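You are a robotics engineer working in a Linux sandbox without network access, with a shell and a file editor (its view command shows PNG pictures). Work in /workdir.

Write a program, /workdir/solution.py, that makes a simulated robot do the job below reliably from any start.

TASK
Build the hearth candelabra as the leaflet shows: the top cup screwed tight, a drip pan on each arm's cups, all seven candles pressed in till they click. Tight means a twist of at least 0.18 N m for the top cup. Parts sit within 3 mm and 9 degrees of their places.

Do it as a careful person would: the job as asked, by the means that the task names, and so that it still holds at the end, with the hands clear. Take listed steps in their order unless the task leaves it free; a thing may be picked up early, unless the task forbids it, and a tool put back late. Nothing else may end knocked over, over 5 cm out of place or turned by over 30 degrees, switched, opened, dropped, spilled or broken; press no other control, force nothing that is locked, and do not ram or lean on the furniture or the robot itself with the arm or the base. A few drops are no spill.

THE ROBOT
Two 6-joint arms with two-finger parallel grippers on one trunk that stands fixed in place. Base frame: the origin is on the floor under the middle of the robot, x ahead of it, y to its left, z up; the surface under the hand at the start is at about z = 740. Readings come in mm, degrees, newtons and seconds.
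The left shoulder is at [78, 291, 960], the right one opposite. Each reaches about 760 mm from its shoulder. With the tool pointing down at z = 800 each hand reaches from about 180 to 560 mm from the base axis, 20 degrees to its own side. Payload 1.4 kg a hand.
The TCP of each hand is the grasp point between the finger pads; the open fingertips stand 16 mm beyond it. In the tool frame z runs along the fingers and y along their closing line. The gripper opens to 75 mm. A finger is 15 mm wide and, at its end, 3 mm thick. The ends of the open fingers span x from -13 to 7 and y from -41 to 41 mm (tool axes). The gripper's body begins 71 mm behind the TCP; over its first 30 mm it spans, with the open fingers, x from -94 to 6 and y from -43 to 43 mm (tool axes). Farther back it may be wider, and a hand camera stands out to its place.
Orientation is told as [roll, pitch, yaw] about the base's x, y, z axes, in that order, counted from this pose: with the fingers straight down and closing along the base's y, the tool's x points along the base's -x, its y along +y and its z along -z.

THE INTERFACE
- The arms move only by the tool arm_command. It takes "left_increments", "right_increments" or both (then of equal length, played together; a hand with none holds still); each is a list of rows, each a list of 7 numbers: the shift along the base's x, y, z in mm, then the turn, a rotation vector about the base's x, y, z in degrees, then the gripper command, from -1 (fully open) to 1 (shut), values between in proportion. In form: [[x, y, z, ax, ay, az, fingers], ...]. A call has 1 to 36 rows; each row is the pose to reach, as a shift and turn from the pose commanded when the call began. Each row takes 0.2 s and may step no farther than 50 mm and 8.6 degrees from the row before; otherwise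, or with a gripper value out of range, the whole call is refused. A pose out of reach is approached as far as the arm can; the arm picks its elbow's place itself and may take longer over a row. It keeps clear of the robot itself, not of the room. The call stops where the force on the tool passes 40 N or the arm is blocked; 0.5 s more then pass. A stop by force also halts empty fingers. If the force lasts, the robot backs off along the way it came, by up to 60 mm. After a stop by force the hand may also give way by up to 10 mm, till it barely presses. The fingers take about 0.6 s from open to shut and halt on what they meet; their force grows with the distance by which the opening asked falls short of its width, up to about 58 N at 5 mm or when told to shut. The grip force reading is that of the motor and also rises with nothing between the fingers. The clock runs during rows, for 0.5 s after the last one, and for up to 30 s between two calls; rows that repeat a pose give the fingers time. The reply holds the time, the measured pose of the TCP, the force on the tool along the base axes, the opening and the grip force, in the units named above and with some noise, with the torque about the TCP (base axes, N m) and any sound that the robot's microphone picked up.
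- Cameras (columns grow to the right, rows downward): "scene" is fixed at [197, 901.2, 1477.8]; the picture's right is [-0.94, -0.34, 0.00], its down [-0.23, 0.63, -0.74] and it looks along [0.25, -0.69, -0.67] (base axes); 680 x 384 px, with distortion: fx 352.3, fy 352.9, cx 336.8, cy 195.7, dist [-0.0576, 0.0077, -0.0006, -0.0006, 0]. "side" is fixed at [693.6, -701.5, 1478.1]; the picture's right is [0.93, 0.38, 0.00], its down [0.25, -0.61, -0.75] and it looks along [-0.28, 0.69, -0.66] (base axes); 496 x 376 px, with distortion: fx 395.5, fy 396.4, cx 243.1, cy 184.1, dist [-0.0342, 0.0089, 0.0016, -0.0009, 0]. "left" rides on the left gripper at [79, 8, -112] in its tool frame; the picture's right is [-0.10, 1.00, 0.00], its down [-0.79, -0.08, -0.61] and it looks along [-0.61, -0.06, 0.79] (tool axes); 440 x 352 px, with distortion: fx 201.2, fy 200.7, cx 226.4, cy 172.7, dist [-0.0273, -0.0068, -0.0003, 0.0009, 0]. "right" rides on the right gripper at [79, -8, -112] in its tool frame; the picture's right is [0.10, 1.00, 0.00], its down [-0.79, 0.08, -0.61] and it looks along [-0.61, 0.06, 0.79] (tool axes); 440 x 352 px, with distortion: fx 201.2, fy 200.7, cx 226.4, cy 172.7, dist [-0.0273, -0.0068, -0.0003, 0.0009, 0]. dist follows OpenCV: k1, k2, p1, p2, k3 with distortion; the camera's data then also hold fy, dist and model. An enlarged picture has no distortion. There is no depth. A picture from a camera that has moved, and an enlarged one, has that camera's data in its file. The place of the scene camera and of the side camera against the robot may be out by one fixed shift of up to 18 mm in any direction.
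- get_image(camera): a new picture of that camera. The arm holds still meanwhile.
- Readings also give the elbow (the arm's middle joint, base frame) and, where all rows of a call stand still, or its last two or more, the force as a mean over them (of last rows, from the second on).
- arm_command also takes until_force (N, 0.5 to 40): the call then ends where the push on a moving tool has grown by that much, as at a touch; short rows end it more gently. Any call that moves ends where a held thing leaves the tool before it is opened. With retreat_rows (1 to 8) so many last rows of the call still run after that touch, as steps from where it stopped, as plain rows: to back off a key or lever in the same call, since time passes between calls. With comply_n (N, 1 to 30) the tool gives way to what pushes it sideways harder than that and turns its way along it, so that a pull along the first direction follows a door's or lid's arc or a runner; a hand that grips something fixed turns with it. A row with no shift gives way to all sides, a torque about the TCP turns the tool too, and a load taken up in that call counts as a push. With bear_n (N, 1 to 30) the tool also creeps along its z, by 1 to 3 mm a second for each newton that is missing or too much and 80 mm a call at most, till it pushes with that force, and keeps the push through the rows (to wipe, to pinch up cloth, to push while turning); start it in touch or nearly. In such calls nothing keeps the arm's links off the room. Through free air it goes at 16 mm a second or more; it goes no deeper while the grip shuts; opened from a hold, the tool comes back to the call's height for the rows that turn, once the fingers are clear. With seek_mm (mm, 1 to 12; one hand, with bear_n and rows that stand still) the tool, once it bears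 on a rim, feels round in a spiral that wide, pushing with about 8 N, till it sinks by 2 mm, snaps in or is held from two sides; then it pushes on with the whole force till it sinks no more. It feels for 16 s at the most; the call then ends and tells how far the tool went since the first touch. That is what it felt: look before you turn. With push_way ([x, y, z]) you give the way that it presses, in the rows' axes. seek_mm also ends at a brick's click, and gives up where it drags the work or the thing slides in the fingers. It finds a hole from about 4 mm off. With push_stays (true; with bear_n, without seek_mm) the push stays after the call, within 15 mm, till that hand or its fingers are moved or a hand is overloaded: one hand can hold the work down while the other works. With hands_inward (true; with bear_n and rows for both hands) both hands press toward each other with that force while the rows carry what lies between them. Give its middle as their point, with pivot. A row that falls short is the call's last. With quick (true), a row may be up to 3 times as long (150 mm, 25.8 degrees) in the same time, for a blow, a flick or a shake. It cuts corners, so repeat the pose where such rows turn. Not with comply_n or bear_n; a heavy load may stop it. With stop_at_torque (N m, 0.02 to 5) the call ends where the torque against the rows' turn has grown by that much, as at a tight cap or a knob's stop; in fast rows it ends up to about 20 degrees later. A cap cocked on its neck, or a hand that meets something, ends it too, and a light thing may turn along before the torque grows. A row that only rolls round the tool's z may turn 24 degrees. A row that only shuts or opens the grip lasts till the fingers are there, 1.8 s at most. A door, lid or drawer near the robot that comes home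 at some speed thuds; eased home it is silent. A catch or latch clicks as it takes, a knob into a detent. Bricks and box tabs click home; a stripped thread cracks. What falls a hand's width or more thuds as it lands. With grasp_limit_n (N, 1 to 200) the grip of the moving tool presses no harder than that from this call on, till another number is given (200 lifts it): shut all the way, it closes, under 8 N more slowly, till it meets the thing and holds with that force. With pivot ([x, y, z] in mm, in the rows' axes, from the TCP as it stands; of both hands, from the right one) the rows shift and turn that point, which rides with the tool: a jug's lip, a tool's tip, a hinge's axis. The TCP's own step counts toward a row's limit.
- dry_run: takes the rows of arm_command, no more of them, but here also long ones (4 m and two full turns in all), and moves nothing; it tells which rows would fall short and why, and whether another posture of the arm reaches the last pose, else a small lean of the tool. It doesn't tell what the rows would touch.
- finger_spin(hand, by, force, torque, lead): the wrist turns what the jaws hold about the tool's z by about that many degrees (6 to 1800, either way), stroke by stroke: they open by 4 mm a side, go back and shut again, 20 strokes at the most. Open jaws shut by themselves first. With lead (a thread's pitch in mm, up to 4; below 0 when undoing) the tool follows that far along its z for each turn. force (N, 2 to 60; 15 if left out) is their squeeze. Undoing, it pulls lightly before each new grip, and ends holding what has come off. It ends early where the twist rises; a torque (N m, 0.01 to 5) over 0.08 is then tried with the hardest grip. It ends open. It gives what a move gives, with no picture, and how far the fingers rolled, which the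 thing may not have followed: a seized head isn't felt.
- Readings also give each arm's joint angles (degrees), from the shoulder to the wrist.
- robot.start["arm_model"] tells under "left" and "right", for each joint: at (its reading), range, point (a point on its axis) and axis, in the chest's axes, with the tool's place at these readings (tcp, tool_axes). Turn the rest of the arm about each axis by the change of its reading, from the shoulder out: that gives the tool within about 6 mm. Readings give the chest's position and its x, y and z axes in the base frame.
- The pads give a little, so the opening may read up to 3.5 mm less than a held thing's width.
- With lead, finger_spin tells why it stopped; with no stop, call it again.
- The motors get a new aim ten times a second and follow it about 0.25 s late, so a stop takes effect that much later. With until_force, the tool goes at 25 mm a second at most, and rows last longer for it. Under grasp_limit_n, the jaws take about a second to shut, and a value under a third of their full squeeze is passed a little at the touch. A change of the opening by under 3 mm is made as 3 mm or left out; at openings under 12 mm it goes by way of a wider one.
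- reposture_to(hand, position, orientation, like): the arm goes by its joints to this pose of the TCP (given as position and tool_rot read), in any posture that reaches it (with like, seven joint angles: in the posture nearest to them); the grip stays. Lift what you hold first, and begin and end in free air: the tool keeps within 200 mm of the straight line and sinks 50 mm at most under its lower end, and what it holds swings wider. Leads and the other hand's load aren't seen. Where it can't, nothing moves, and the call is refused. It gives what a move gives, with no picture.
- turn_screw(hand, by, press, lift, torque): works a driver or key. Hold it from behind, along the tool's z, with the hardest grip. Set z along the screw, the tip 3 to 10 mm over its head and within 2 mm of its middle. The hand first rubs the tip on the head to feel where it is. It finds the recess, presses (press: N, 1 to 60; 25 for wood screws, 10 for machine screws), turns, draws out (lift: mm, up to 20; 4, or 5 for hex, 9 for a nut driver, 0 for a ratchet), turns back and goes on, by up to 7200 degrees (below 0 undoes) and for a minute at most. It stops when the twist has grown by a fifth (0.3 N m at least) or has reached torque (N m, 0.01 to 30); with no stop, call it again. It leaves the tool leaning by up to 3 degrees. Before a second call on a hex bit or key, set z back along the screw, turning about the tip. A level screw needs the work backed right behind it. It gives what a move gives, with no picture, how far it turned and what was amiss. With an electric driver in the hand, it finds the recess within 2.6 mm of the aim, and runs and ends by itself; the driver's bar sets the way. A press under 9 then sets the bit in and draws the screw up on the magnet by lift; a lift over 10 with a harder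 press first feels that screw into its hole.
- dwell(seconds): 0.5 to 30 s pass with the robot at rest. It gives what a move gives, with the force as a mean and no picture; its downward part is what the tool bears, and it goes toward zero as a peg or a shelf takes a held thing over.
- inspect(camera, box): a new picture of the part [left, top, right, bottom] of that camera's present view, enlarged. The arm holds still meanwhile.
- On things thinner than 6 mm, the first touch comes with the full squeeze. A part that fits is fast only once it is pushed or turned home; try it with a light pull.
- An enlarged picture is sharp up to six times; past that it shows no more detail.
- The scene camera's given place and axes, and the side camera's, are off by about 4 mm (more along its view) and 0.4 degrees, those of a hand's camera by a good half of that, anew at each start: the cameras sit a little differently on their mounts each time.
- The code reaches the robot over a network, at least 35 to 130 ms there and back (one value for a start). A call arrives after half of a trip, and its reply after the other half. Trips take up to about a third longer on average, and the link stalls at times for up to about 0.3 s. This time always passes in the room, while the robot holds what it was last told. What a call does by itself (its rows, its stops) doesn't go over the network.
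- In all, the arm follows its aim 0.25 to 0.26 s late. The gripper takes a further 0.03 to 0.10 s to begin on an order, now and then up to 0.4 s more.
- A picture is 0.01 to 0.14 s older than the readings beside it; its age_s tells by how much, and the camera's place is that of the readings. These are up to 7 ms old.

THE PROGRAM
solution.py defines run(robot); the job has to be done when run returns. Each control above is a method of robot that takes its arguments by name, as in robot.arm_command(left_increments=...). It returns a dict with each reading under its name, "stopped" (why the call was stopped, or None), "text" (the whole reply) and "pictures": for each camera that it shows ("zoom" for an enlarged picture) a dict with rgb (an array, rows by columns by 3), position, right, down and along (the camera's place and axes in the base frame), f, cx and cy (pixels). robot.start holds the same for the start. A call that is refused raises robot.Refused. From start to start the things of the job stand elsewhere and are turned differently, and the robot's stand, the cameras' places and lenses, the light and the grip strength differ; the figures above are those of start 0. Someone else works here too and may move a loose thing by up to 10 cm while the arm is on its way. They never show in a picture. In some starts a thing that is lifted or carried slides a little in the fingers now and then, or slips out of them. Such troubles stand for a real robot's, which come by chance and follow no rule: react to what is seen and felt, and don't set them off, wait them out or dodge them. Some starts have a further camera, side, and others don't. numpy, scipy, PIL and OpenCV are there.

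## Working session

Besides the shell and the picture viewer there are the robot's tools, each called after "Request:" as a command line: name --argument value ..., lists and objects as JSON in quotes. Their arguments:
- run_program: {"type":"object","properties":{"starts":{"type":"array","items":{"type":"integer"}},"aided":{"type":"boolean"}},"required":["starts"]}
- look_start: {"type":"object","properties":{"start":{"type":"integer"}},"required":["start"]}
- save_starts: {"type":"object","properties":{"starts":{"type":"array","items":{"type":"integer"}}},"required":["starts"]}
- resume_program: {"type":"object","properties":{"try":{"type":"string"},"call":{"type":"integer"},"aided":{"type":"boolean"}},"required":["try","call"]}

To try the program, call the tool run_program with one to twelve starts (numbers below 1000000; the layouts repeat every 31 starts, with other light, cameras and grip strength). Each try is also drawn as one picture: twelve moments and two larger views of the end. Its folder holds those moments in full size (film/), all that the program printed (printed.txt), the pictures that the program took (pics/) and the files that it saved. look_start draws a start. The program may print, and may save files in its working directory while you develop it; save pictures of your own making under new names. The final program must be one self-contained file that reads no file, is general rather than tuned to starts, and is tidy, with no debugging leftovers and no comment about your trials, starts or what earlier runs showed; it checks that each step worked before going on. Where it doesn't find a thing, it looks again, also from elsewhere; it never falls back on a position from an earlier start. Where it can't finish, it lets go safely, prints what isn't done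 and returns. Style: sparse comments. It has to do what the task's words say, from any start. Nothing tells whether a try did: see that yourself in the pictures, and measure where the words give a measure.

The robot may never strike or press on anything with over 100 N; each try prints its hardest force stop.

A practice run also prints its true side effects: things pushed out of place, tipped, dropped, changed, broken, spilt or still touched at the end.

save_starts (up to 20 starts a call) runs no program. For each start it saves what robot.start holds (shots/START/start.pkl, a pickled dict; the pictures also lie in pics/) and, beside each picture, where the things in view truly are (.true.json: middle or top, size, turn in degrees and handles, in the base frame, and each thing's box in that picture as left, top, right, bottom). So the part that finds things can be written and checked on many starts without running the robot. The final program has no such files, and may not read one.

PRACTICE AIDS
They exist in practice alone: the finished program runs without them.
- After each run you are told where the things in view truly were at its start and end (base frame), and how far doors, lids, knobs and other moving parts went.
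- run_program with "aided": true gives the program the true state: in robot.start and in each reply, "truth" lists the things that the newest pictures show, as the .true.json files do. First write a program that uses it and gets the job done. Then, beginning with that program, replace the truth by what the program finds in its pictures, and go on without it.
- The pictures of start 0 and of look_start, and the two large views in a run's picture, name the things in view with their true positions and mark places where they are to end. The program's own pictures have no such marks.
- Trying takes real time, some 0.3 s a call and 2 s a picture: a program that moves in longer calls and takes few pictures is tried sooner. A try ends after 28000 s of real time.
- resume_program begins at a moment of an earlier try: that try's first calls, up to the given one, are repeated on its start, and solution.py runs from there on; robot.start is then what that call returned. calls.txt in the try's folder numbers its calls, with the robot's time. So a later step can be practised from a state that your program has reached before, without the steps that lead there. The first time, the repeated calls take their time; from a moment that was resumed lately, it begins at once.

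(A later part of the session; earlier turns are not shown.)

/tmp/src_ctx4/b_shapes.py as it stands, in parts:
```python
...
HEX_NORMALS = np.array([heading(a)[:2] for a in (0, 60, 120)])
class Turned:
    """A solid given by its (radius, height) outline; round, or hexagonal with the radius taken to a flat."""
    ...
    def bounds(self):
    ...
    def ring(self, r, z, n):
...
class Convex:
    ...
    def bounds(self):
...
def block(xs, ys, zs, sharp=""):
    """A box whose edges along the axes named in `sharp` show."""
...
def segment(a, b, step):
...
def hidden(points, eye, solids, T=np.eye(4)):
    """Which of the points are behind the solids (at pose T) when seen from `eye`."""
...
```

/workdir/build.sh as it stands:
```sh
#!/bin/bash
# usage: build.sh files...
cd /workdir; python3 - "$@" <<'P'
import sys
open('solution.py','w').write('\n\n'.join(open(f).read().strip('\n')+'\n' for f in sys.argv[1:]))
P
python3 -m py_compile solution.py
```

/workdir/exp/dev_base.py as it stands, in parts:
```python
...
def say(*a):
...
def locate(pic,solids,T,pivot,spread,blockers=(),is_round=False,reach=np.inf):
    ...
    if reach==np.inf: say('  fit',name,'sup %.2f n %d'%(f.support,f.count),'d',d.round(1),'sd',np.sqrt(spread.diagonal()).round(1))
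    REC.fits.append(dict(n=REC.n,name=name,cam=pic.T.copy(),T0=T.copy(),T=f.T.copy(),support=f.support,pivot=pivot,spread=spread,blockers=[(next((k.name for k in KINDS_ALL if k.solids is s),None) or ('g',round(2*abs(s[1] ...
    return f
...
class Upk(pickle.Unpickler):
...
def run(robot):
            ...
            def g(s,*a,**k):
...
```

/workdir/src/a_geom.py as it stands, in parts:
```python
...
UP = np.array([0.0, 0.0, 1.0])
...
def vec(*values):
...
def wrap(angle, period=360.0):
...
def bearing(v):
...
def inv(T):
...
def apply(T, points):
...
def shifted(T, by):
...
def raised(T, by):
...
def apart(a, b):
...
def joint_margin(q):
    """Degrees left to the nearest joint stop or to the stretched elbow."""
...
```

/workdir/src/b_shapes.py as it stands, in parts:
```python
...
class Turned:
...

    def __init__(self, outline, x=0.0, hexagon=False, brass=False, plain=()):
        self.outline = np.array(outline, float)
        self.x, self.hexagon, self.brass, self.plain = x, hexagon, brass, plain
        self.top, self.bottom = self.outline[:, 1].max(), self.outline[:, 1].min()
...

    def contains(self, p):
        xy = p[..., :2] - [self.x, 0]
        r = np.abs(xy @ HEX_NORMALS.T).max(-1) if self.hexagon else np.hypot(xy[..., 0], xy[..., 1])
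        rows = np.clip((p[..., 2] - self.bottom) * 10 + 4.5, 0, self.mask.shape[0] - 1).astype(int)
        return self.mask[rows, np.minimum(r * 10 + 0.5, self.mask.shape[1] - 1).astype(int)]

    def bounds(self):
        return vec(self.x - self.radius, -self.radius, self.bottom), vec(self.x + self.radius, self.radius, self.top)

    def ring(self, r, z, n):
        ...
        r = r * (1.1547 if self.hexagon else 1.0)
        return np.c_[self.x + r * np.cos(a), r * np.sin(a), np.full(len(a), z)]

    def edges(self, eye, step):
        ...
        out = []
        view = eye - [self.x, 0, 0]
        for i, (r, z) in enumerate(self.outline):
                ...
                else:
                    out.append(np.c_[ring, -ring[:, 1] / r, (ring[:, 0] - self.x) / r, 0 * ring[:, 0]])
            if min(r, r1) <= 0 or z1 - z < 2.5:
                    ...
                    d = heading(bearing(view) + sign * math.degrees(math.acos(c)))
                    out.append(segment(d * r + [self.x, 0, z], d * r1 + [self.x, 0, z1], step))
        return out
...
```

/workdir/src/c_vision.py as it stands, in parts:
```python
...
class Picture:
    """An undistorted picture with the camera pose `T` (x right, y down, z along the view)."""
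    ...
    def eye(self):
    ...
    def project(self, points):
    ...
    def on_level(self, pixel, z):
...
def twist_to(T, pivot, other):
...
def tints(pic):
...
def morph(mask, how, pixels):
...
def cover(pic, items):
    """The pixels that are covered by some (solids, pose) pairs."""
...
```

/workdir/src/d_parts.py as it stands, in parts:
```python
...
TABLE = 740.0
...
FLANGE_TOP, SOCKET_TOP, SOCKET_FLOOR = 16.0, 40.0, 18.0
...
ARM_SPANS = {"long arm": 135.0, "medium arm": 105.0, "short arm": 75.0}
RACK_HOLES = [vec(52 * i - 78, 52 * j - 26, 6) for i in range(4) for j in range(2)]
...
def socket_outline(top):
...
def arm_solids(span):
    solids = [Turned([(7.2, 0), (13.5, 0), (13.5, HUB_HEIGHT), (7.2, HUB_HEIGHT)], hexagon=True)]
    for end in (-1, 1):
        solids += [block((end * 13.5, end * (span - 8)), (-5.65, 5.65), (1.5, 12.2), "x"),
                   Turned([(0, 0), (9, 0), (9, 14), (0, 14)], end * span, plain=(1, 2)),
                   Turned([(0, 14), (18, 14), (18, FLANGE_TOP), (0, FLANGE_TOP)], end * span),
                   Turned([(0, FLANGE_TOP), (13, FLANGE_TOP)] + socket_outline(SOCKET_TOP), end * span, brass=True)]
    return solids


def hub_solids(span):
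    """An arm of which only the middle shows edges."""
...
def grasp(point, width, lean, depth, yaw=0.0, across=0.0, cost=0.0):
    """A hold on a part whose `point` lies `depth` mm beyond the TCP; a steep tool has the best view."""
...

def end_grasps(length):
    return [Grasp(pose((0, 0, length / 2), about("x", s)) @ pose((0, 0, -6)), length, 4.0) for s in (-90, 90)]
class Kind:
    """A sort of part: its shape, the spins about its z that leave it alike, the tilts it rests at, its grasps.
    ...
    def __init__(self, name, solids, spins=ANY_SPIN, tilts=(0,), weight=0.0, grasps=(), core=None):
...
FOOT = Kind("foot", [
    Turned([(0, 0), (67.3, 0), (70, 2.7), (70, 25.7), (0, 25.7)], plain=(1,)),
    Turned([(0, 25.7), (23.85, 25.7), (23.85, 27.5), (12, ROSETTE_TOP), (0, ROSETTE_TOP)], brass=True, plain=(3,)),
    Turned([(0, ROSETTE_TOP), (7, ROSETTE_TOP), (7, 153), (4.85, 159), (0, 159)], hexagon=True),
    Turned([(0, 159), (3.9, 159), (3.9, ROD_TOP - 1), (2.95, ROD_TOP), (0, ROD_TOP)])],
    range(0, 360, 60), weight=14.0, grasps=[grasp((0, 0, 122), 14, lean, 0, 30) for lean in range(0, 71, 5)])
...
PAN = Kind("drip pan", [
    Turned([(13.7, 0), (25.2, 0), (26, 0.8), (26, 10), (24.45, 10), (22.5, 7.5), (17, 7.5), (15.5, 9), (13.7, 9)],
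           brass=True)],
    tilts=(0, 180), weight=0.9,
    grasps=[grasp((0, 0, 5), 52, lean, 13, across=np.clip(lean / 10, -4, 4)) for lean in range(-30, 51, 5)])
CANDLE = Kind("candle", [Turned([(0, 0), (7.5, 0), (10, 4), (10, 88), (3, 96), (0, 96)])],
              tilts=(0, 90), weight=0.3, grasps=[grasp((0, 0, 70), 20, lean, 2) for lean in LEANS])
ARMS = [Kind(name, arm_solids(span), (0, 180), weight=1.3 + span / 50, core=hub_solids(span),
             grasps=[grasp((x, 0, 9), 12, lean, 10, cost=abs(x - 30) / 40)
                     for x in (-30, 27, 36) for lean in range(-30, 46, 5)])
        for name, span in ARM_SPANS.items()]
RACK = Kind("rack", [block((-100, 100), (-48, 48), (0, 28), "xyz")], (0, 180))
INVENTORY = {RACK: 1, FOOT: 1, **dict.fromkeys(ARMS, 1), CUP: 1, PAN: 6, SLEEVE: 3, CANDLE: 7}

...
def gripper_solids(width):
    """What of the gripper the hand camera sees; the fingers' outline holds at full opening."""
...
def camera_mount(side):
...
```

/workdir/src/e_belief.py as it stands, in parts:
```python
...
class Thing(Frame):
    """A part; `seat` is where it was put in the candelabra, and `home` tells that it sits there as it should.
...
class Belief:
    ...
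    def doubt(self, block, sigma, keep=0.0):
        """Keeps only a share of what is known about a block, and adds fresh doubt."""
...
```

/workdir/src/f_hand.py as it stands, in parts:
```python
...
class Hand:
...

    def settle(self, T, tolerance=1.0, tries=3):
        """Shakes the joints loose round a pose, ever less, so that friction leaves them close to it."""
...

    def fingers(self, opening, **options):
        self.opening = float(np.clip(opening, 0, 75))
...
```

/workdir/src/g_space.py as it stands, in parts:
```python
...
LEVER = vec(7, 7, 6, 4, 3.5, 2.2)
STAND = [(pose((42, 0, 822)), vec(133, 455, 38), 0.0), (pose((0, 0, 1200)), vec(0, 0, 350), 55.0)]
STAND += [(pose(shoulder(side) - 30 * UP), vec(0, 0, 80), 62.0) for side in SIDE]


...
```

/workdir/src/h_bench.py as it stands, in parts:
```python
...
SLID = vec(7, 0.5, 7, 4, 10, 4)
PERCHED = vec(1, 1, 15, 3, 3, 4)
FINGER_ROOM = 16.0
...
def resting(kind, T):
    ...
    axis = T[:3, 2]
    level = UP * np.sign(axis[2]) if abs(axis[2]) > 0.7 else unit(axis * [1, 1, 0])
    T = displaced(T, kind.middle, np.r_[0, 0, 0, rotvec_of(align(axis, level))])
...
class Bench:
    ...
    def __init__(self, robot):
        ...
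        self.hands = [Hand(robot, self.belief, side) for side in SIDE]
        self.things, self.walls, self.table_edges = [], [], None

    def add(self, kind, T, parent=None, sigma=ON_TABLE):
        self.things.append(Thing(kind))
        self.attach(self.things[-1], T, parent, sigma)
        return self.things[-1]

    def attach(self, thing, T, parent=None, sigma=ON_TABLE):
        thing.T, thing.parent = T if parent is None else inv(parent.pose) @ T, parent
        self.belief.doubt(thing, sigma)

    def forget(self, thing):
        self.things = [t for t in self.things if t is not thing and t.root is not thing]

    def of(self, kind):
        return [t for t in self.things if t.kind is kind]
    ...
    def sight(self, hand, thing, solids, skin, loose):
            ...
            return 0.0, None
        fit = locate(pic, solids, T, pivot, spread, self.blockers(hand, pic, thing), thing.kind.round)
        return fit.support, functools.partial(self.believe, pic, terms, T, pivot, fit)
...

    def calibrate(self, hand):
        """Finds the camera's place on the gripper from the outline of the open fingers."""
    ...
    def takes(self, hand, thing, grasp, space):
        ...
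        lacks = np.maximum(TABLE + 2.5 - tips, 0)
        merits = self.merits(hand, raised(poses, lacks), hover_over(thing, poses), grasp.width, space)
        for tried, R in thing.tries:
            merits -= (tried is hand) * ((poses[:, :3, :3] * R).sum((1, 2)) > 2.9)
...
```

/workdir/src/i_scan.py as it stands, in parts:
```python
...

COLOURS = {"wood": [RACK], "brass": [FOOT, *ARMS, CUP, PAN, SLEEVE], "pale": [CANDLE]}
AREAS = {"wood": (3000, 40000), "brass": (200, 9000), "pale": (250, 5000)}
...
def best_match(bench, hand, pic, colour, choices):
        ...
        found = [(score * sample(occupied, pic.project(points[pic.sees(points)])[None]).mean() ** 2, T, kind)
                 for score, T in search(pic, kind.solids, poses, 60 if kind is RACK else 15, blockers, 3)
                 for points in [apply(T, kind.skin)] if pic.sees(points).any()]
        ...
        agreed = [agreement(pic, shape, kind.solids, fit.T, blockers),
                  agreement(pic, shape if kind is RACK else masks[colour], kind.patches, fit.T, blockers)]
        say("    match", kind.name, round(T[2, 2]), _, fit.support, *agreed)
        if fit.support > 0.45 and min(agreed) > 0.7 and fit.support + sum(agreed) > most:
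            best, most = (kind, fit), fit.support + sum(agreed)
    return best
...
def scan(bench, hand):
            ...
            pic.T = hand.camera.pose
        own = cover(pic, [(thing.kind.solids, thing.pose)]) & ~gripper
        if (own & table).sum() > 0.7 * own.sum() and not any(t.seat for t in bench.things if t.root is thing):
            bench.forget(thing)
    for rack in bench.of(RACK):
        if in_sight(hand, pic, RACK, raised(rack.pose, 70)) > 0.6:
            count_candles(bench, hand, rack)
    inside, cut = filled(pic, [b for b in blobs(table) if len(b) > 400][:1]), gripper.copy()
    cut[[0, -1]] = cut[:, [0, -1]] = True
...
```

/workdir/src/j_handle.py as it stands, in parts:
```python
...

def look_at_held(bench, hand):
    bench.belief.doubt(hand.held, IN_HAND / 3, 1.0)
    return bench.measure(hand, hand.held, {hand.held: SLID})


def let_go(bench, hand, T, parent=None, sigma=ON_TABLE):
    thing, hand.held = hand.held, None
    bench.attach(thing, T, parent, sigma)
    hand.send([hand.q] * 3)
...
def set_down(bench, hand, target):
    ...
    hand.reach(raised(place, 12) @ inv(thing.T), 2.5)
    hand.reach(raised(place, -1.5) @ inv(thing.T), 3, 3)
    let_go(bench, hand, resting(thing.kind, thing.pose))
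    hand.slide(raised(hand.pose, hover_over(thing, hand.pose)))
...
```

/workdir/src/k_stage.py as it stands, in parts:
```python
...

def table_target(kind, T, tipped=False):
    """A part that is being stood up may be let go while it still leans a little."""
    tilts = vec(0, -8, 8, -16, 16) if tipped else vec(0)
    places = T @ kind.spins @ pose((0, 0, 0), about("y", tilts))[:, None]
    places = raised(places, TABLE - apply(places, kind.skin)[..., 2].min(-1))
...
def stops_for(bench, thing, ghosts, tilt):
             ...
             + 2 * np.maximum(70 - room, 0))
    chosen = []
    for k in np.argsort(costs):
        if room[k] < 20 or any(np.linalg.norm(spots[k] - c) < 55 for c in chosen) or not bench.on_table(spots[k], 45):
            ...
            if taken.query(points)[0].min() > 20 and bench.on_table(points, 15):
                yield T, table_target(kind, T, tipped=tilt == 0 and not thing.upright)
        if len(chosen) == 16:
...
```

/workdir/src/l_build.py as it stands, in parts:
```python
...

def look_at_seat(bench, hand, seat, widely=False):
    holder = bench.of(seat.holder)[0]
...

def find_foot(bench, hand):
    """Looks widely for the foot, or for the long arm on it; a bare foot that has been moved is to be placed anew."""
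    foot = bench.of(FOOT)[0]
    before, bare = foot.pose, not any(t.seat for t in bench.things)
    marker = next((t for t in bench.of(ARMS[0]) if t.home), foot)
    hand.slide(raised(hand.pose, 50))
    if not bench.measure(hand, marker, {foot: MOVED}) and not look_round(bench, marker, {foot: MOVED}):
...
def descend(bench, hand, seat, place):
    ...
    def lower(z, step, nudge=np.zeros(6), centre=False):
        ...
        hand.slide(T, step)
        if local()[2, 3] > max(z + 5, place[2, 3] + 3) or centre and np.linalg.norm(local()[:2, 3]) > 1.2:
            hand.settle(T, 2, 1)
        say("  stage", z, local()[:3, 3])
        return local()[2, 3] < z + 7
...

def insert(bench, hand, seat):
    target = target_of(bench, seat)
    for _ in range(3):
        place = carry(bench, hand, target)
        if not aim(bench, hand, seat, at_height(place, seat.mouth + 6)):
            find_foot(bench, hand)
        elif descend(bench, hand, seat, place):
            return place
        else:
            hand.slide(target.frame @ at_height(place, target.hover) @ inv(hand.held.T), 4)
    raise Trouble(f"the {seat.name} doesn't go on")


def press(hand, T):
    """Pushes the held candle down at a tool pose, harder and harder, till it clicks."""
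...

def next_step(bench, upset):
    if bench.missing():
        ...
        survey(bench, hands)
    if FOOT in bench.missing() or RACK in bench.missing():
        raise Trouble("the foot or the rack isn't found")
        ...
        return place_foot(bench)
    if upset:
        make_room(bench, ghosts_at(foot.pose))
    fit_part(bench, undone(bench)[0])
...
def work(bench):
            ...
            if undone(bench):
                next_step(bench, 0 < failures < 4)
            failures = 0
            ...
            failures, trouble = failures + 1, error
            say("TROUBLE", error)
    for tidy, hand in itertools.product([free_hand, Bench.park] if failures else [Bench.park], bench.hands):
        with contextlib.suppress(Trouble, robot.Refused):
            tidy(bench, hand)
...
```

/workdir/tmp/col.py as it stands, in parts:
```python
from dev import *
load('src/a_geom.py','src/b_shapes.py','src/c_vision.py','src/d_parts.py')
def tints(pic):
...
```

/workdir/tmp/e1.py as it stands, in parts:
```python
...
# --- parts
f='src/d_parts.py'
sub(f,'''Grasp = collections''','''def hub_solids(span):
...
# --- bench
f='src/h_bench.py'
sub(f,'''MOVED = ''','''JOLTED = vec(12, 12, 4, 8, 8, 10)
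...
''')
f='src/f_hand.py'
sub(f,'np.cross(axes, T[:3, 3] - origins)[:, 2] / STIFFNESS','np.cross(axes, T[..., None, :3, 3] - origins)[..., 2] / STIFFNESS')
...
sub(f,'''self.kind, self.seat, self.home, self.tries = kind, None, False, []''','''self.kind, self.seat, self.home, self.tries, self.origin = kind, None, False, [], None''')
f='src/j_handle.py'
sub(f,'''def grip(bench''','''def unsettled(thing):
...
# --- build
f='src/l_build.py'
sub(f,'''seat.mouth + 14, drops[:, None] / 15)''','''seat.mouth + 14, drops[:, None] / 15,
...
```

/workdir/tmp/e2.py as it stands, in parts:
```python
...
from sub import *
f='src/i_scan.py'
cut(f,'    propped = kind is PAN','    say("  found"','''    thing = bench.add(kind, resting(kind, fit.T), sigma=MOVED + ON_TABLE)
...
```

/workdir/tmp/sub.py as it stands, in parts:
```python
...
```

```bash
cd /workdir && cp -r src tmp/src_028 && cat > tmp/e3.py <<'EOF'
from sub import *
import os; os.chdir('/workdir/src')
# --- shapes with an x, y offset
f='b_shapes.py'
sub(f,'def __init__(self, outline, x=0.0, hexagon=False','def __init__(self, outline, at=(0, 0, 0), hexagon=False')
sub(f,'self.x, self.hexagon, self.brass, self.plain = x, hexagon, brass, plain','self.at, self.hexagon, self.brass, self.plain = vec(*at), hexagon, brass, plain')
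sub(f,'''        xy = p[..., :2] - [self.x, 0]
        r = np.abs(xy @ HEX_NORMALS.T).max(-1) if self.hexagon else np.hypot(xy[..., 0], xy[..., 1])
''','''        p = p - self.at
        r = np.abs(p[..., :2] @ HEX_NORMALS.T).max(-1) if self.hexagon else np.hypot(p[..., 0], p[..., 1])
''')
sub(f,'return vec(self.x - self.radius, -self.radius, self.bottom), vec(self.x + self.radius, self.radius, self.top)',
 'return self.at + (-self.radius, -self.radius, self.bottom), self.at + (self.radius, self.radius, self.top)')
sub(f,'return np.c_[self.x + r * np.cos(a), r * np.sin(a), np.full(len(a), z)]','return self.at + np.c_[r * np.cos(a), r * np.sin(a), np.full(len(a), z)]')
sub(f,'view = eye - [self.x, 0, 0]','view = eye - self.at')
sub(f,'out.append(np.c_[ring, -ring[:, 1] / r, (ring[:, 0] - self.x) / r, 0 * ring[:, 0]])','out.append(np.c_[ring, np.cross(UP, ring - self.at) / r])')
sub(f,'segment(d * r + [self.x, 0, z], d * r1 + [self.x, 0, z1], step)','segment(self.at + d * r + z * UP, self.at + d * r1 + z1 * UP, step)')
f='d_parts.py'
sub(f,'''    for end in (-1, 1):
        solids += [block((end * 13.5, end * (span - 8)), (-5.65, 5.65), (1.5, 12.2), "x"),
                   Turned([(0, 0), (9, 0), (9, 14), (0, 14)], end * span, plain=(1, 2)),
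                   Turned([(0, 14), (18, 14), (18, FLANGE_TOP), (0, FLANGE_TOP)], end * span),
                   Turned([(0, FLANGE_TOP), (13, FLANGE_TOP)] + socket_outline(SOCKET_TOP), end * span, brass=True)]
''','''    for end in (-1, 1):
        at = (end * span, 0, 0)
        solids += [block((end * 13.5, end * (span - 8)), (-5.65, 5.65), (1.5, 12.2), "x"),
                   Turned([(0, 0), (9, 0), (9, 14), (0, 14)], at, plain=(1, 2)),
                   Turned([(0, 14), (18, 14), (18, FLANGE_TOP), (0, FLANGE_TOP)], at),
                   Turned([(0, FLANGE_TOP), (13, FLANGE_TOP)] + socket_outline(SOCKET_TOP), at, brass=True)]
''')
sub(f,'''def end_grasps(length):''','''def arm_grasps(span):
    """Holds on the bar; those are poor from which the near cup hides the rod."""
    rod, solids = np.linspace((0, 30, -10), (0, 30, -140), 14), arm_solids(span)
    grasps = [grasp((x, 0, 9), 12, lean, 10, cost=abs(x - 30) / 40) for x in (-30, 27, 36) for lean in range(-30, 46, 5)]
    return [g._replace(cost=g.cost + 1.5 * hidden(rod, apply(g.pose, (80, 0, -112)), solids).mean()) for g in grasps]


def end_grasps(length):''')
cut(f,'ARMS = [Kind','INVENTORY','''ARMS = [Kind(name, arm_solids(span), (0, 180), weight=1.3 + span / 50, grasps=arm_grasps(span), core=hub_solids(span))
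        for name, span in ARM_SPANS.items()]
RACK = Kind("rack", [block((-100, 100), (-48, 48), (0, 28), "xyz")], (0, 180))
FULL_RACK = Kind("full rack", RACK.solids + [Turned(CANDLE.solids[0].outline, hole) for hole in RACK_HOLES], (0, 180))
''')
# --- hand
f='f_hand.py'
cut(f,'    def settle(','    def fingers','''    def settle(self, T, tolerance=1.0, tries=3, vigour=1.4):
        """Shakes the joints loose round a pose, ever less, so that friction leaves them close to it."""
        for _ in range(tries):
            q = self.joints(T)
            if joint_margin(q) < -0.5:
                raise Trouble("a pose is out of reach")
            self.send([q + k * SHAKE for k in swings(vigour, 0.6, 8)] + [q])
            self.bias = np.clip(self.bias + 0.5 * (self.q - q), -BIAS_LIMIT, BIAS_LIMIT)
            if apart(self.pose, T) < tolerance:
                break

    def reach(self, T, tolerance, step=8.0):
        self.slide(T, step)
        if tolerance < apart(self.pose, T) < 22:
            self.settle(T, tolerance, 2)
        if apart(self.pose, T) > 10:
            raise Trouble("something is in the hand's way")

''')
# --- bench
f='g_space.py'
sub(f,'''STAND += [''','''PLATE = [block((-91, 175), (-455, 455), (784, 860))], np.eye(4)
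STAND += [''')
sub(f,'''STAND = [(pose((42, 0, 822)), vec(133, 455, 38), 0.0), (pose((0, 0, 1200)), vec(0, 0, 350), 55.0)]
PLATE = [block((-91, 175), (-455, 455), (784, 860))], np.eye(4)
''','''PLATE = [block((-133, 133), (-455, 455), (-38, 38))], pose((42, 0, 822))
STAND = [(PLATE[1], PLATE[0][0].bounds()[1], 0.0), (pose((0, 0, 1200)), vec(0, 0, 350), 55.0)]
''')
f='h_bench.py'
sub(f,'''PERCHED =''','''SWUNG = vec(1.5, 0.5, 1.5, 1, 28, 1)
PERCHED =''')
sub(f,'if abs(axis[2]) > 0.7 else','if abs(axis[2]) > 0.7 or 90 not in kind.tilts else')
sub(f,'self.things, self.walls, self.table_edges = [], [], None','self.things, self.lost, self.walls, self.table_edges = [], [], [], None')
cut(f,'    def add(self','    def attach','''    def add(self, kind, T, parent=None, sigma=ON_TABLE):
        thing = Thing(kind)
        self.attach(thing, T, parent, sigma)
        thing.tries = next((t.tries for t in self.lost[::-1] if t.kind is kind and apart(t.pose, T) < 30), [])
        self.things.append(thing)
        return thing

''')
sub(f,'''t.root is not thing]
''','''t.root is not thing]
        self.lost += [thing] * bool(thing.tries and thing.parent is None)
''')
sub(f,'self.blockers(hand, pic, thing), thing.kind.round)','self.blockers(hand, pic, thing) + [PLATE], thing.kind.round)')
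sub(f,'''        merits = self.merits(hand, raised(poses, lacks), hover_over(thing, poses), grasp.width, space)
''','''        rises, skin = hover_over(thing, poses), apply(thing.pose, thing.kind.skin)
        merits = self.merits(hand, raised(poses, lacks), rises, grasp.width, space)
        merits -= 2 * hidden((raised(poses, rises) @ hand.camera.T)[:, :3, 3], skin[skin[:, 0].argmin()], *PLATE)
''')
sub(f,'''    def calibrate(self, hand):''','''    def loosen(self):
        """Adds some doubt to all that is known, so that a wrong fit can be outweighed."""
        for hand in self.hands:
            self.belief.doubt(hand.offsets, 0.3, 1.0)
            self.belief.doubt(hand.base, vec(2, 2, 2, 0.1, 0.1, 0.1), 1.0)
        for thing in self.things:
            if thing.parent is None:
                self.belief.doubt(thing, vec(3, 3, 0, 0, 0, 1), 1.0)

    def calibrate(self, hand):''')
# --- scan
f='i_scan.py'
sub(f,'COLOURS = {"wood": [RACK],','COLOURS = {"wood": [RACK, FULL_RACK],')
sub(f,'60 if kind is RACK else 15','60 if colour == "wood" else 15')
sub(f,'agreement(pic, shape if kind is RACK else masks[colour]','agreement(pic, shape if colour == "wood" else masks[colour]')
sub(f,'best, most = (kind, fit), fit.support','best, most = (RACK if kind is FULL_RACK else kind, fit), fit.support')
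sub(f,'''        own = cover(pic, [(thing.kind.solids, thing.pose)]) & ~gripper
        if (own & table).sum() > 0.7 * own.sum() and not any(t.seat for t in bench.things if t.root is thing):
            bench.forget(thing)
''','''        own = cover(pic, [(thing.kind.solids, thing.pose)]) & ~gripper
        bare = (own & table).sum() / (own.sum() + 1)
        if bare > 0.3 and not any(t.seat for t in bench.things if t.root is thing):
            if bare > 0.7 or not bench.measure(hand, thing, unsettled(thing)):
                bench.forget(thing)
            pic.T = hand.camera.pose
''')
# --- handling
f='j_handle.py'
cut(f,'def look_at_held','def let_go','''def look_at_held(bench, hand):
    """Measures how the held thing sits now: it may have slid in the fingers, or swung between them."""
    thing = hand.held
    bench.belief.doubt(thing, IN_HAND / 3, 1.0)
    return any(bench.measure(hand, thing, {thing: loose}, least=least) for loose, least in ((SLID, 0.55), (SWUNG, 0.45)))


''')
sub(f,'''    hand.reach(raised(place, -1.5) @ inv(thing.T), 3, 3)
''','''    down = raised(place, -1.5) @ inv(thing.T)
    hand.slide(down, 3)
    if apart(hand.pose, down) > 3:
        hand.settle(down, 3, 2)
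''')
f='k_stage.py'
cut(f,'def table_target','    places = T @','''def table_target(kind, T, lean=0.0):
    """Where a part can't be set down level, it may be let go while it still leans by so much."""
    tilts = np.unique(np.linspace(-lean, lean, 7))
''')
sub(f,'''    chosen = []
    for k in np.argsort(costs):''','''    chosen, lean = [], 45 if kind is PAN and thing.parent in bench.hands else 16 * (tilt == 0 and not thing.upright)
    for k in np.argsort(costs):''')
sub(f,'table_target(kind, T, tipped=tilt == 0 and not thing.upright)','table_target(kind, T, lean)')
# --- build
f='l_build.py'
cut(f,'def look_at_seat','def find_foot','''def marker_of(bench, holder):
    """The long arm shows where the foot is, once it sits on the rod."""
    return next((t for t in bench.of(ARMS[0]) if t.home), holder.root)


def look_at_seat(bench, hand, seat, widely=False):
    holder = bench.of(seat.holder)[0]
    around = None if seat.holder is FOOT else vec(seat.x, 0, seat.mouth)
    return (bench.measure(hand, holder, unsettled(holder) if widely else None, around)
            or seat.kind in ARMS[1:] and bench.measure(hand, marker_of(bench, holder)))


def aim(bench, hand, seat, hover):
    """Brings the held thing to a pose over its holder, by looking at both; False if one of them has moved too far."""
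    thing, holder, held = hand.held, bench.of(seat.holder)[0], hand.held.T
    bench.belief.doubt(holder, vec(0.3, 0.3, 0.15, 0.15, 0.15, 0.8), 1.0)
    if seat.kind in ARMS:
        # An arm right over the rod hides it.
        hand.slide(shifted(hand.pose, 30 * hand.pose[:3, 1] + 5 * UP))
    for attempt in range(7):
        if not look_at_held(bench, hand):
            raise Trouble(f"the {seat.name} isn't seen in the fingers")
        if np.linalg.norm(twist_to(held, np.zeros(3), thing.T)[3:]) > 5:
            return False
        if not look_at_seat(bench, hand, seat, attempt == 0) and (attempt == 0 or seat.kind not in ARMS):
            find_foot(bench, hand)
            return False
        error = twist_to(holder.pose @ hover, np.zeros(3), thing.pose)
        say("  aim", error, np.sqrt(bench.belief.spread(against(thing, holder, thing.pose[:3, 3])).diagonal()))
        if np.linalg.norm(error[:2]) < seat.tolerance * (1 + attempt / 8) and np.linalg.norm(error[3:]) < 1.5 and attempt:
            break
        if np.linalg.norm(error[:2]) > 10:
            hand.slide(holder.pose @ raised(hover, 8) @ inv(thing.T))
        hand.settle(holder.pose @ hover @ inv(thing.T), seat.tolerance, 1 + (attempt > 1))
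    return True


''')
sub(f,'''    before, bare = foot.pose, not any(t.seat for t in bench.things)
    marker = next((t for t in bench.of(ARMS[0]) if t.home), foot)
''','''    before, marker, bare = foot.pose, marker_of(bench, foot), not any(t.seat for t in bench.things)
''')
sub(f,'''        if local()[2, 3] > max(z + 5, place[2, 3] + 3) or centre and np.linalg.norm(local()[:2, 3]) > 1.2:
            hand.settle(T, 2, 1)
''','''        if seat.kind is PAN and z > place[2, 3] and local()[2, 3] > z + 7:
            # A pan that is pressed hard on the cup's rim swings in the fingers.
            hand.settle(raised(T, local()[2, 3] - z - 3), 2, 1, 1.0)
            hand.slide(T, step)
        elif local()[2, 3] > max(z + 5, place[2, 3] + 3) or centre and np.linalg.norm(local()[:2, 3]) > 1.2:
            hand.settle(T, 2, 1)
''')
cut(f,'def insert','def press','''def insert(bench, hand, seat):
    target, thing = target_of(bench, seat), hand.held
    for _ in range(4):
        place = carry(bench, hand, target)
        hover = at_height(place, seat.mouth + (9 if seat.kind is PAN else 6))
        if aim(bench, hand, seat, hover) and descend(bench, hand, seat, place):
            return place
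        hand.slide(raised(hand.pose, max(target.hover + 6 - (inv(target.frame) @ thing.pose)[2, 3], 0)), 4)
        look_at_held(bench, hand)
    raise Trouble(f"the {seat.name} doesn't go on")


''')
cut(f,'def next_step','    if FOOT in','''def next_step(bench, failures):
    if bench.missing() and (failures or bench.table_edges is None):
        hands = sorted(bench.hands, key=lambda hand: -hand.reply["t"])
        if bench.table_edges is not None:
            if bench.is_free(hands[0], hands[0].pose, 10):
                hands[0].fingers(75)
            scan(bench, hands[0])
        survey(bench, hands)
''')
sub(f,'    if upset:\n','    if 0 < failures < 4:\n')
sub(f,'next_step(bench, 0 < failures < 4)','next_step(bench, failures)')
sub(f,'''            say("TROUBLE", error)
''','''            say("TROUBLE", error)
            bench.loosen()
''')
f='../exp/dev_base.py'
sub(f,"for s,w in blockers]))","for s,w in blockers if s is not PLATE[0]]))")
EOF
cd tmp && python3 e3.py && cd .. && ./build.sh src/*.py exp/dev_base.py && grep -n "\.x\b" src/*.py tmp/{dev,fake,lay,fits}.py; cat tmp/dev.py | head -40; cat tmp/fake.py tmp/rehearse.py
```

```text
src/k_stage.py:24:    return pose((seat.x, 0, seat.z)) @ spun(seat.yaw)
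src/l_build.py:26:    around = None if seat.holder is FOOT else vec(seat.x, 0, seat.mouth)
import sys,pickle,glob,os,time
sys.path.insert(0,'/workdir/tmp')
from sheet import sheet
def load(*files):
    g=sys._getframe(1).f_globals
    for f in files: exec(compile(open('/workdir/'+f).read(),f,'exec'),g)
    g['np'].set_printoptions(precision=2,suppress=True,linewidth=170)
    def draw(pic,items,k=1.5,blockers=()):
        cv2=g['cv2'];np=g['np']
        im=cv2.resize(pic.rgb,None,fx=k,fy=k,interpolation=cv2.INTER_CUBIC)
        for n,(solids,T) in enumerate(items):
            E=g['visible_edges'](pic,solids,T,blockers,7/k)
            for u in pic.project(g['apply'](T,E[:,:3])):
                cv2.circle(im,tuple(int(round(v*16)) for v in (u+.5)*k-.5),12,[(255,0,0),(0,255,255),(255,0,255)][n%3],-1,cv2.LINE_AA,4)
        return im
    g['draw']=draw
def lastrun(start=None):
    return sorted(glob.glob('/workdir/runs/*'+(f'_start{start}' if start is not None else '')),key=os.path.getmtime)[-1]
def readpic(path):
    import json,cv2
    d=json.load(open(path.replace('.png','.json'))); d['rgb']=cv2.imread(path)[...,::-1].copy(); return d
"""A crude offline robot: kinematics only, with perfect sight, to catch plain errors before a real run."""
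import pickle,sys,numpy as np,os,traceback
from scipy.spatial.transform import Rotation
os.makedirs('/tmp/fake',exist_ok=True); os.chdir('/tmp/fake')
g={'__name__':'sol'}; exec(compile(open('/workdir/solution.py').read(),'solution.py','exec'),g)
g['Bench'].measure=lambda *a,**k:True
g['Bench'].calibrate=lambda *a,**k:True
g['FRICTION']*=0; g['SHAKE']*=0; g['BIAS_LIMIT']*=0; g['SAG']*=0; g['STIFFNESS']*=1e6
_grip=g['grip']
def grip(b,thing,plan): R.w=plan.grasp.width; return _grip(b,thing,plan)
g['grip']=grip
g['scan']=lambda *a:[]
_st=g['stroke']
def stroke(hand,foot,z,start,**k):
    R.w=27; r=_st(hand,foot,z,start,**k); R.bench.of(g['CUP'])[0].T[2,3]=162; return r
g['stroke']=stroke
_un=g['unsnap']
def unsnap(p):
    b=_un(p)
    for h in b.hands: R.me.T[h.side]=h.command.copy(); h.bias*=0
    R.me.start.update(R.me.reply())
    return b
g['unsnap']=unsnap
class R:
    w=0
    class Refused(Exception): pass
    def __init__(s,n):
        R.me=s; s.start=pickle.load(open(f'/workdir/shots/{n}/start.pkl','rb')); s.start['truth']=[]; s.state={k:v for k,v in s.start.items() if k!='pictures'}; s.T={h:g['reading'](s.start,h) for h in g['SIDE']}
    def reply(s):
        for h,T in s.T.items():
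            s.state[h+'_position']=list(T[:3,3]); s.state[h+'_tool_rot']=list(Rotation.from_matrix(T[:3,:3]@g['TOOL_DOWN']).as_euler('xyz',degrees=True))
        return dict(s.state,stopped=None,text='')
    def arm_command(s,**k):
        for h in s.T:
            if h+'_increments' in k:
                r=k[h+'_increments'][-1]; s.T[h]=g['pose'](s.T[h][:3,3]+r[:3],g['turn'](r[3:6])@s.T[h][:3,:3]); s.state[h+'_gripper_width']=(1-r[6])*37.5 or R.w-1
        return dict(s.reply(),heard='snap',stopped='torque' if 'stop_at_torque' in k else None,text='' if all(g['joint_margin'](g['joints_for'](h,T))>-1.5 for h,T in s.T.items()) else 'out of reach',left_wrist_torque=[0,0,1],right_wrist_torque=[0,0,1])
    def reposture_to(s,**k): return s.reply()
    dwell=finger_spin=reposture_to
    def get_image(s,camera): return {'pictures':{camera:s.start['pictures'][camera]}}
    def inspect(s,camera,box): return {'pictures':{'zoom':s.start['pictures'][camera]}}
if __name__=='__main__': g['run'](R(int(sys.argv[1]) if len(sys.argv)>1 else 0))
"""offline rehearsal of the whole job with perfect sight: rehearse.py n..."""
import sys,time; sys.path.insert(0,'/workdir/tmp')
import fake,lay,pickle; g=fake.g; np=g['np']
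g['snap']=lambda *a:None
def rehearse(n,show=False):
    r=fake.R(n%31); R=g['REC']=g['Rec'](r); b=g['Bench'](R); g['from_truth'](b,n); fake.R.bench=b; t0=time.time()
    if n>=31:
        rng=np.random.default_rng(n); d=rng.normal(0,18,2)
        b.table_edges[:,2]-=b.table_edges[:,:2]@d
        for t in b.things:
            if t.parent is None: t.T=g['displaced'](t.T,t.kind.middle,np.r_[d+rng.normal(0,3,2),0,0,0,rng.uniform(-180,180) if t.kind in(g['CUP'],g['FOOT']) else rng.normal(0,2)])
    e=b.table_edges[:,2]; b.walls=[(g['pose']((e[0]+470,(e[1]-e[2])/2+40,740),g['about']('y',20))@g['pose']((150,0,0)),g['vec'](150,190,260),0.0)]
    before=pickle.loads(pickle.dumps([(t.kind.name,t.pose) for t in b.things])); kinds={k.name:k for k in g['KINDS_ALL']}
    import io,contextlib; out=io.StringIO()
    with contextlib.redirect_stdout(out): g['work'](b)
    N=R.notes; open(f'/tmp/fake/notes{n}.txt','w').write('\n'.join(N))
    moves=[x.split('MOVE ')[1].split(' [')[0] for x in N if 'MOVE' in x]; worst=sorted((float(x.split()[-2]),x.split('FIT ')[1].split(' [')[0],x.split()[-1]) for x in N if '] FIT' in x)[:2]
    f=b.of(g['FOOT'])[0].pose
    print(n,out.getvalue().strip()[:90],f[:2,3].round(),round(g['bearing'](f[:3,0])),'moves',len(moves),[m for m in moves if m not in('drip pan','sleeve','foot')],worst,{x.split('TROUBLE')[1] for x in N if 'TROUBLE' in x} or '','%.0fs'%(time.time()-t0),flush=True)
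    return lay.plan_view(g,[g['Thing'](kinds[k],T) for k,T in before],n,extra=g['ghosts_at'](f)[:14])
if __name__=='__main__':
    from multiprocessing import Pool
    ns=[int(a) for a in sys.argv[1:]] if len(sys.argv)!=3 else range(int(sys.argv[1]),int(sys.argv[2]))
    with Pool(2) as p: lay.grid(p.map(rehearse,ns,1),4)
```

```bash
cd /workdir && export OMP_NUM_THREADS=1 OPENBLAS_NUM_THREADS=1 && cat > tmp/rk.py <<'EOF'
from fits import *
import re,types
load('src/e_belief.py','src/f_hand.py','src/g_space.py','src/h_bench.py','src/i_scan.py')
def one(run):
    calls,fits=getfits(run); C={c[0]:c for c in calls}; out=[]
    for m in re.finditer(r'\[(\d+) \d+s\]   seed wood \[(.*?)\]',open(run+'/notes.txt').read()):
        n=int(m[1]); p=np.array(m[2].split(),float); f=next((f for f in fits if f['n']==n+1 and f['name']=='rack'),None)
        if f is None: continue
        w=max(k for k in C if k<=n and C[k][1]=='get_image'); cam=C[w][2]['camera']; w0=min(k for k in C if C[k][1]=='get_image' and C[k][2]['camera']==cam)
        pic=Picture(readpic(picmap(run)[w0])); x,y,_=np.moveaxis(pic.on_level(np.dstack(np.indices(pic.rgb.shape[:2])[::-1]),TABLE),2,0)
        g_=morph(cover(pic,[(gripper_solids(75),pic.T@inv(camera_mount(cam)))]),cv2.MORPH_DILATE,4)
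        tint=np.median(tints(pic)[~g_&(np.abs(x-450)<150)&(np.abs(y)<450)],0)
        wide=Picture(readpic(picmap(run)[w])); wide.T=f['cam']; pic=picof(run,f); bl=blockers_of(f)
        b=types.SimpleNamespace(blockers=lambda *a:bl,belief=types.SimpleNamespace(spread=lambda t:f['spread']-np.diag(vec(4,4,0,0,0,4)**2)))
        h=types.SimpleNamespace(table_tint=tint,camera=types.SimpleNamespace(errors=lambda p:0))
        log=[]; globals()['say']=lambda *a:log.append(' '.join('%.2f'%x if isinstance(x,float) else str(x) for x in a[1:2]+a[4:]))
        res=[]
        for ks in ([RACK],[FULL_RACK]):
            r=best_match(b,h,pic,'wood',[(k,list(resting_poses(k,0,wide,wide.project(p)))) for k in ks]); res.append(r and r[1].T)
        d=None if any(r is None for r in res) else np.r_[res[0][:3,3]-res[1][:3,3],wrap(bearing(res[0][:3,0])-bearing(res[1][:3,0]),180)].round(1)
        out.append(f'{run[-11:]} {n} {log} {d}')
        if len(out)==2: break
    return out
if __name__=='__main__':
    from multiprocessing import Pool
    with Pool(2) as p: print('\n'.join(sum(p.map(one,sorted(glob.glob('/workdir/runs/02[5678]*'))),[])))
EOF
cd tmp && time python3 rk.py 2>&1 | tail -50
```

```text
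025_start39 46 ['rack 0.67 0.95 0.95', 'full rack 0.72 0.96 0.96'] [ 0.6 -0.  -0.8  0.2]
025_start40 29 ['rack 0.69 0.93 0.93', 'full rack 0.73 0.93 0.93'] [-0.8  1.4  0.8  0.2]
025_start43 23 ['rack 0.48 0.94 0.94', 'full rack 0.59 0.98 0.98'] [-8.4  9.7 20.5 -0.2]
025_start43 42 ['rack 0.60 0.96 0.96', 'full rack 0.67 0.95 0.95'] [-3.9 -2.1  7.1  0.2]
025_start48 34 ['rack 0.85 0.96 0.96', 'full rack 0.75 0.93 0.93'] [-0.8  1.2  0.9  0. ]
/026_start0 43 ['rack 0.76 0.95 0.95', 'full rack 0.75 0.96 0.96'] [ 0.3  0.2 -0.4  0.1]
/026_start1 25 ['rack 0.57 0.95 0.95', 'full rack 0.79 0.95 0.95'] [-3.2  3.2  7.3  0.1]
/026_start2 26 ['rack 0.54 0.94 0.94', 'full rack 0.44 0.92 0.92'] None
/026_start2 43 ['rack 0.77 0.96 0.96', 'full rack 0.74 0.91 0.91'] [-0.1  0.1  0.1  0.1]
027_start62 44 ['rack 0.73 0.95 0.95', 'full rack 0.73 0.96 0.96'] [ 0.4  0.2 -0.5  0.1]
027_start65 31 ['rack 0.72 0.95 0.95', 'full rack 0.81 0.97 0.97'] [ 0.1 -0.  -0.1  0. ]
027_start67 45 ['rack 0.78 0.95 0.95', 'full rack 0.79 0.96 0.96'] [ 0.4  0.2 -0.5  0.2]
027_start69 38 ['rack 0.40 0.90 0.90', 'full rack 0.36 0.46 0.46'] None
027_start69 51 ['rack 0.35 0.85 0.85', 'full rack 0.50 0.66 0.66'] None
027_start72 52 ['rack 0.83 0.96 0.96', 'full rack 0.79 0.95 0.95'] [-0.1 -0.1  0.2 -0.1]
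027_start73 48 ['rack 0.67 0.95 0.95', 'full rack 0.67 0.94 0.94'] [ 0.6  0.2 -0.6  0.2]
027_start75 39 ['rack 0.70 0.94 0.94', 'full rack 0.72 0.91 0.91'] [-0.6  1.1  1.   0.2]
027_start78 42 ['rack 0.61 0.94 0.94', 'full rack 0.74 0.96 0.96'] [-2.7 -0.3  5.5  0.6]
027_start79 32 ['rack 0.52 0.93 0.93', 'full rack 0.74 0.94 0.94'] [-7.8 12.9  9.5 -0.1]
027_start88 27 ['rack 0.74 0.96 0.96', 'full rack 0.80 0.98 0.98'] [-0.7  0.8  1.4  0.2]
027_start89 43 ['rack 0.77 0.95 0.95', 'full rack 0.75 0.96 0.96'] [-0.1 -0.1  0.1  0. ]
027_start90 17 ['rack 0.44 0.88 0.88', 'full rack 0.27 0.81 0.81'] None
027_start90 27 ['rack 0.78 0.93 0.93', 'full rack 0.70 0.85 0.85'] [-0.4  0.4  0.7  0. ]
028_start66 45 ['rack 0.76 0.96 0.96', 'full rack 0.76 0.96 0.96'] [ 0.3  0.1 -0.5  0.2]
028_start68 43 ['rack 0.77 0.96 0.96', 'full rack 0.75 0.97 0.97'] [ 0.1 -0.  -0.1  0. ]
028_start69 44 ['rack 0.55 0.92 0.92', 'full rack 0.73 0.92 0.92'] [-7.9 -6.1 13.9  0.1]
028_start70 46 ['rack 0.72 0.96 0.96', 'full rack 0.77 0.96 0.96'] [ 0.5  0.1 -0.7  0.2]
028_start71 39 ['rack 0.77 0.95 0.95', 'full rack 0.79 0.95 0.95'] [ 0.2  0.1 -0.2  0.1]
028_start72 49 ['rack 0.80 0.95 0.95', 'full rack 0.78 0.95 0.95'] [ 0.   0.  -0.1  0. ]
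028_start73 46 ['rack 0.68 0.95 0.95', 'full rack 0.67 0.94 0.94'] [ 0.7  0.2 -0.7  0.3]
028_start75 37 ['rack 0.72 0.94 0.94', 'full rack 0.72 0.91 0.91'] [-0.5  1.   0.9  0.1]
028_start76 33 ['rack 0.72 0.94 0.94', 'full rack 0.75 0.94 0.94'] [-0.3  0.7  0.6  0.2]
028_start77 26 ['rack 0.66 0.95 0.95', 'full rack 0.79 0.91 0.91'] [-1.8  1.2  2.6  0.2]
028_start80 45 ['rack 0.57 0.90 0.90', 'full rack 0.70 0.95 0.95'] [ 21.1   4.9 -35.3   0.2]
028_start90 17 ['rack 0.53 0.93 0.93', 'full rack 0.24 0.81 0.81'] None
028_start90 27 ['rack 0.77 0.94 0.94', 'full rack 0.70 0.85 0.85'] [-0.   0.1  0.2  0.1]
real	0m14.378s
user	0m25.769s
sys	0m0.591s
```

```bash
cd /workdir && export OMP_NUM_THREADS=1 OPENBLAS_NUM_THREADS=1 && python3 - <<'EOF'
import sys; sys.path.insert(0,'tmp')
from sub import *
sub('src/i_scan.py','if fit.support > 0.45 and min(agreed)','if fit.support > (0.58 if colour == "wood" else 0.45) and min(agreed)')
EOF
./build.sh src/*.py exp/dev_base.py && time python3 tmp/rehearse.py 19 20 21 22 23 24 25 29 30 2>&1 | tail -20
```

```text
20 The candelabra is built. [335.  40.] 75 moves 5 ['top cup'] [(-1.62, 'sleeve 1', '0.44'), (-1.28, 'candle on the short arm', '0.69')]  10s
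19 The candelabra is built. [320.  20.] 60 moves 4 ['top cup'] [(-1.95, 'sleeve 3', '1.36'), (-1.64, 'sleeve 1', '0.44')]  12s
22 The candelabra is built. [335.  40.] 60 moves 5 ['top cup', 'top cup'] [(-2.79, 'short arm', '2.48'), (-1.72, 'sleeve 1', '0.44')]  11s
21 The candelabra is built. [320. -20.] 90 moves 6 ['top cup', 'top cup'] [(-1.63, 'sleeve 1', '0.44'), (-1.03, 'drip pan on the short arm', '0.25')]  15s
23 The candelabra is built. [335.  40.] 60 moves 4 ['top cup'] [(-1.67, 'candle on the long arm', '1.36'), (-1.62, 'sleeve 1', '0.44')] {' there is no free way'} 12s
24 The candelabra is built. [305.  20.] 60 moves 4 ['top cup', 'top cup'] [(-3.94, 'drip pan on the short arm', '2.78'), (-1.63, 'sleeve 1', '0.44')]  12s
25 The candelabra is built. [350.  80.] 135 moves 5 ['top cup', 'top cup'] [(-3.1, 'sleeve 3', '2.25'), (-2.37, 'sleeve 2', '1.78')]  12s
29 The candelabra is built. [350.  40.] 135 moves 3 ['top cup'] [(-2.29, 'drip pan on the short arm', '1.78'), (-1.69, 'sleeve 1', '0.44')]  12s
30 The candelabra is built. [335.  20.] 60 moves 4 ['top cup'] [(-1.63, 'sleeve 1', '0.44'), (-1.41, 'sleeve 2', '0.25')]  10s
real	0m56.586s
user	1m44.386s
sys	0m1.099s
```

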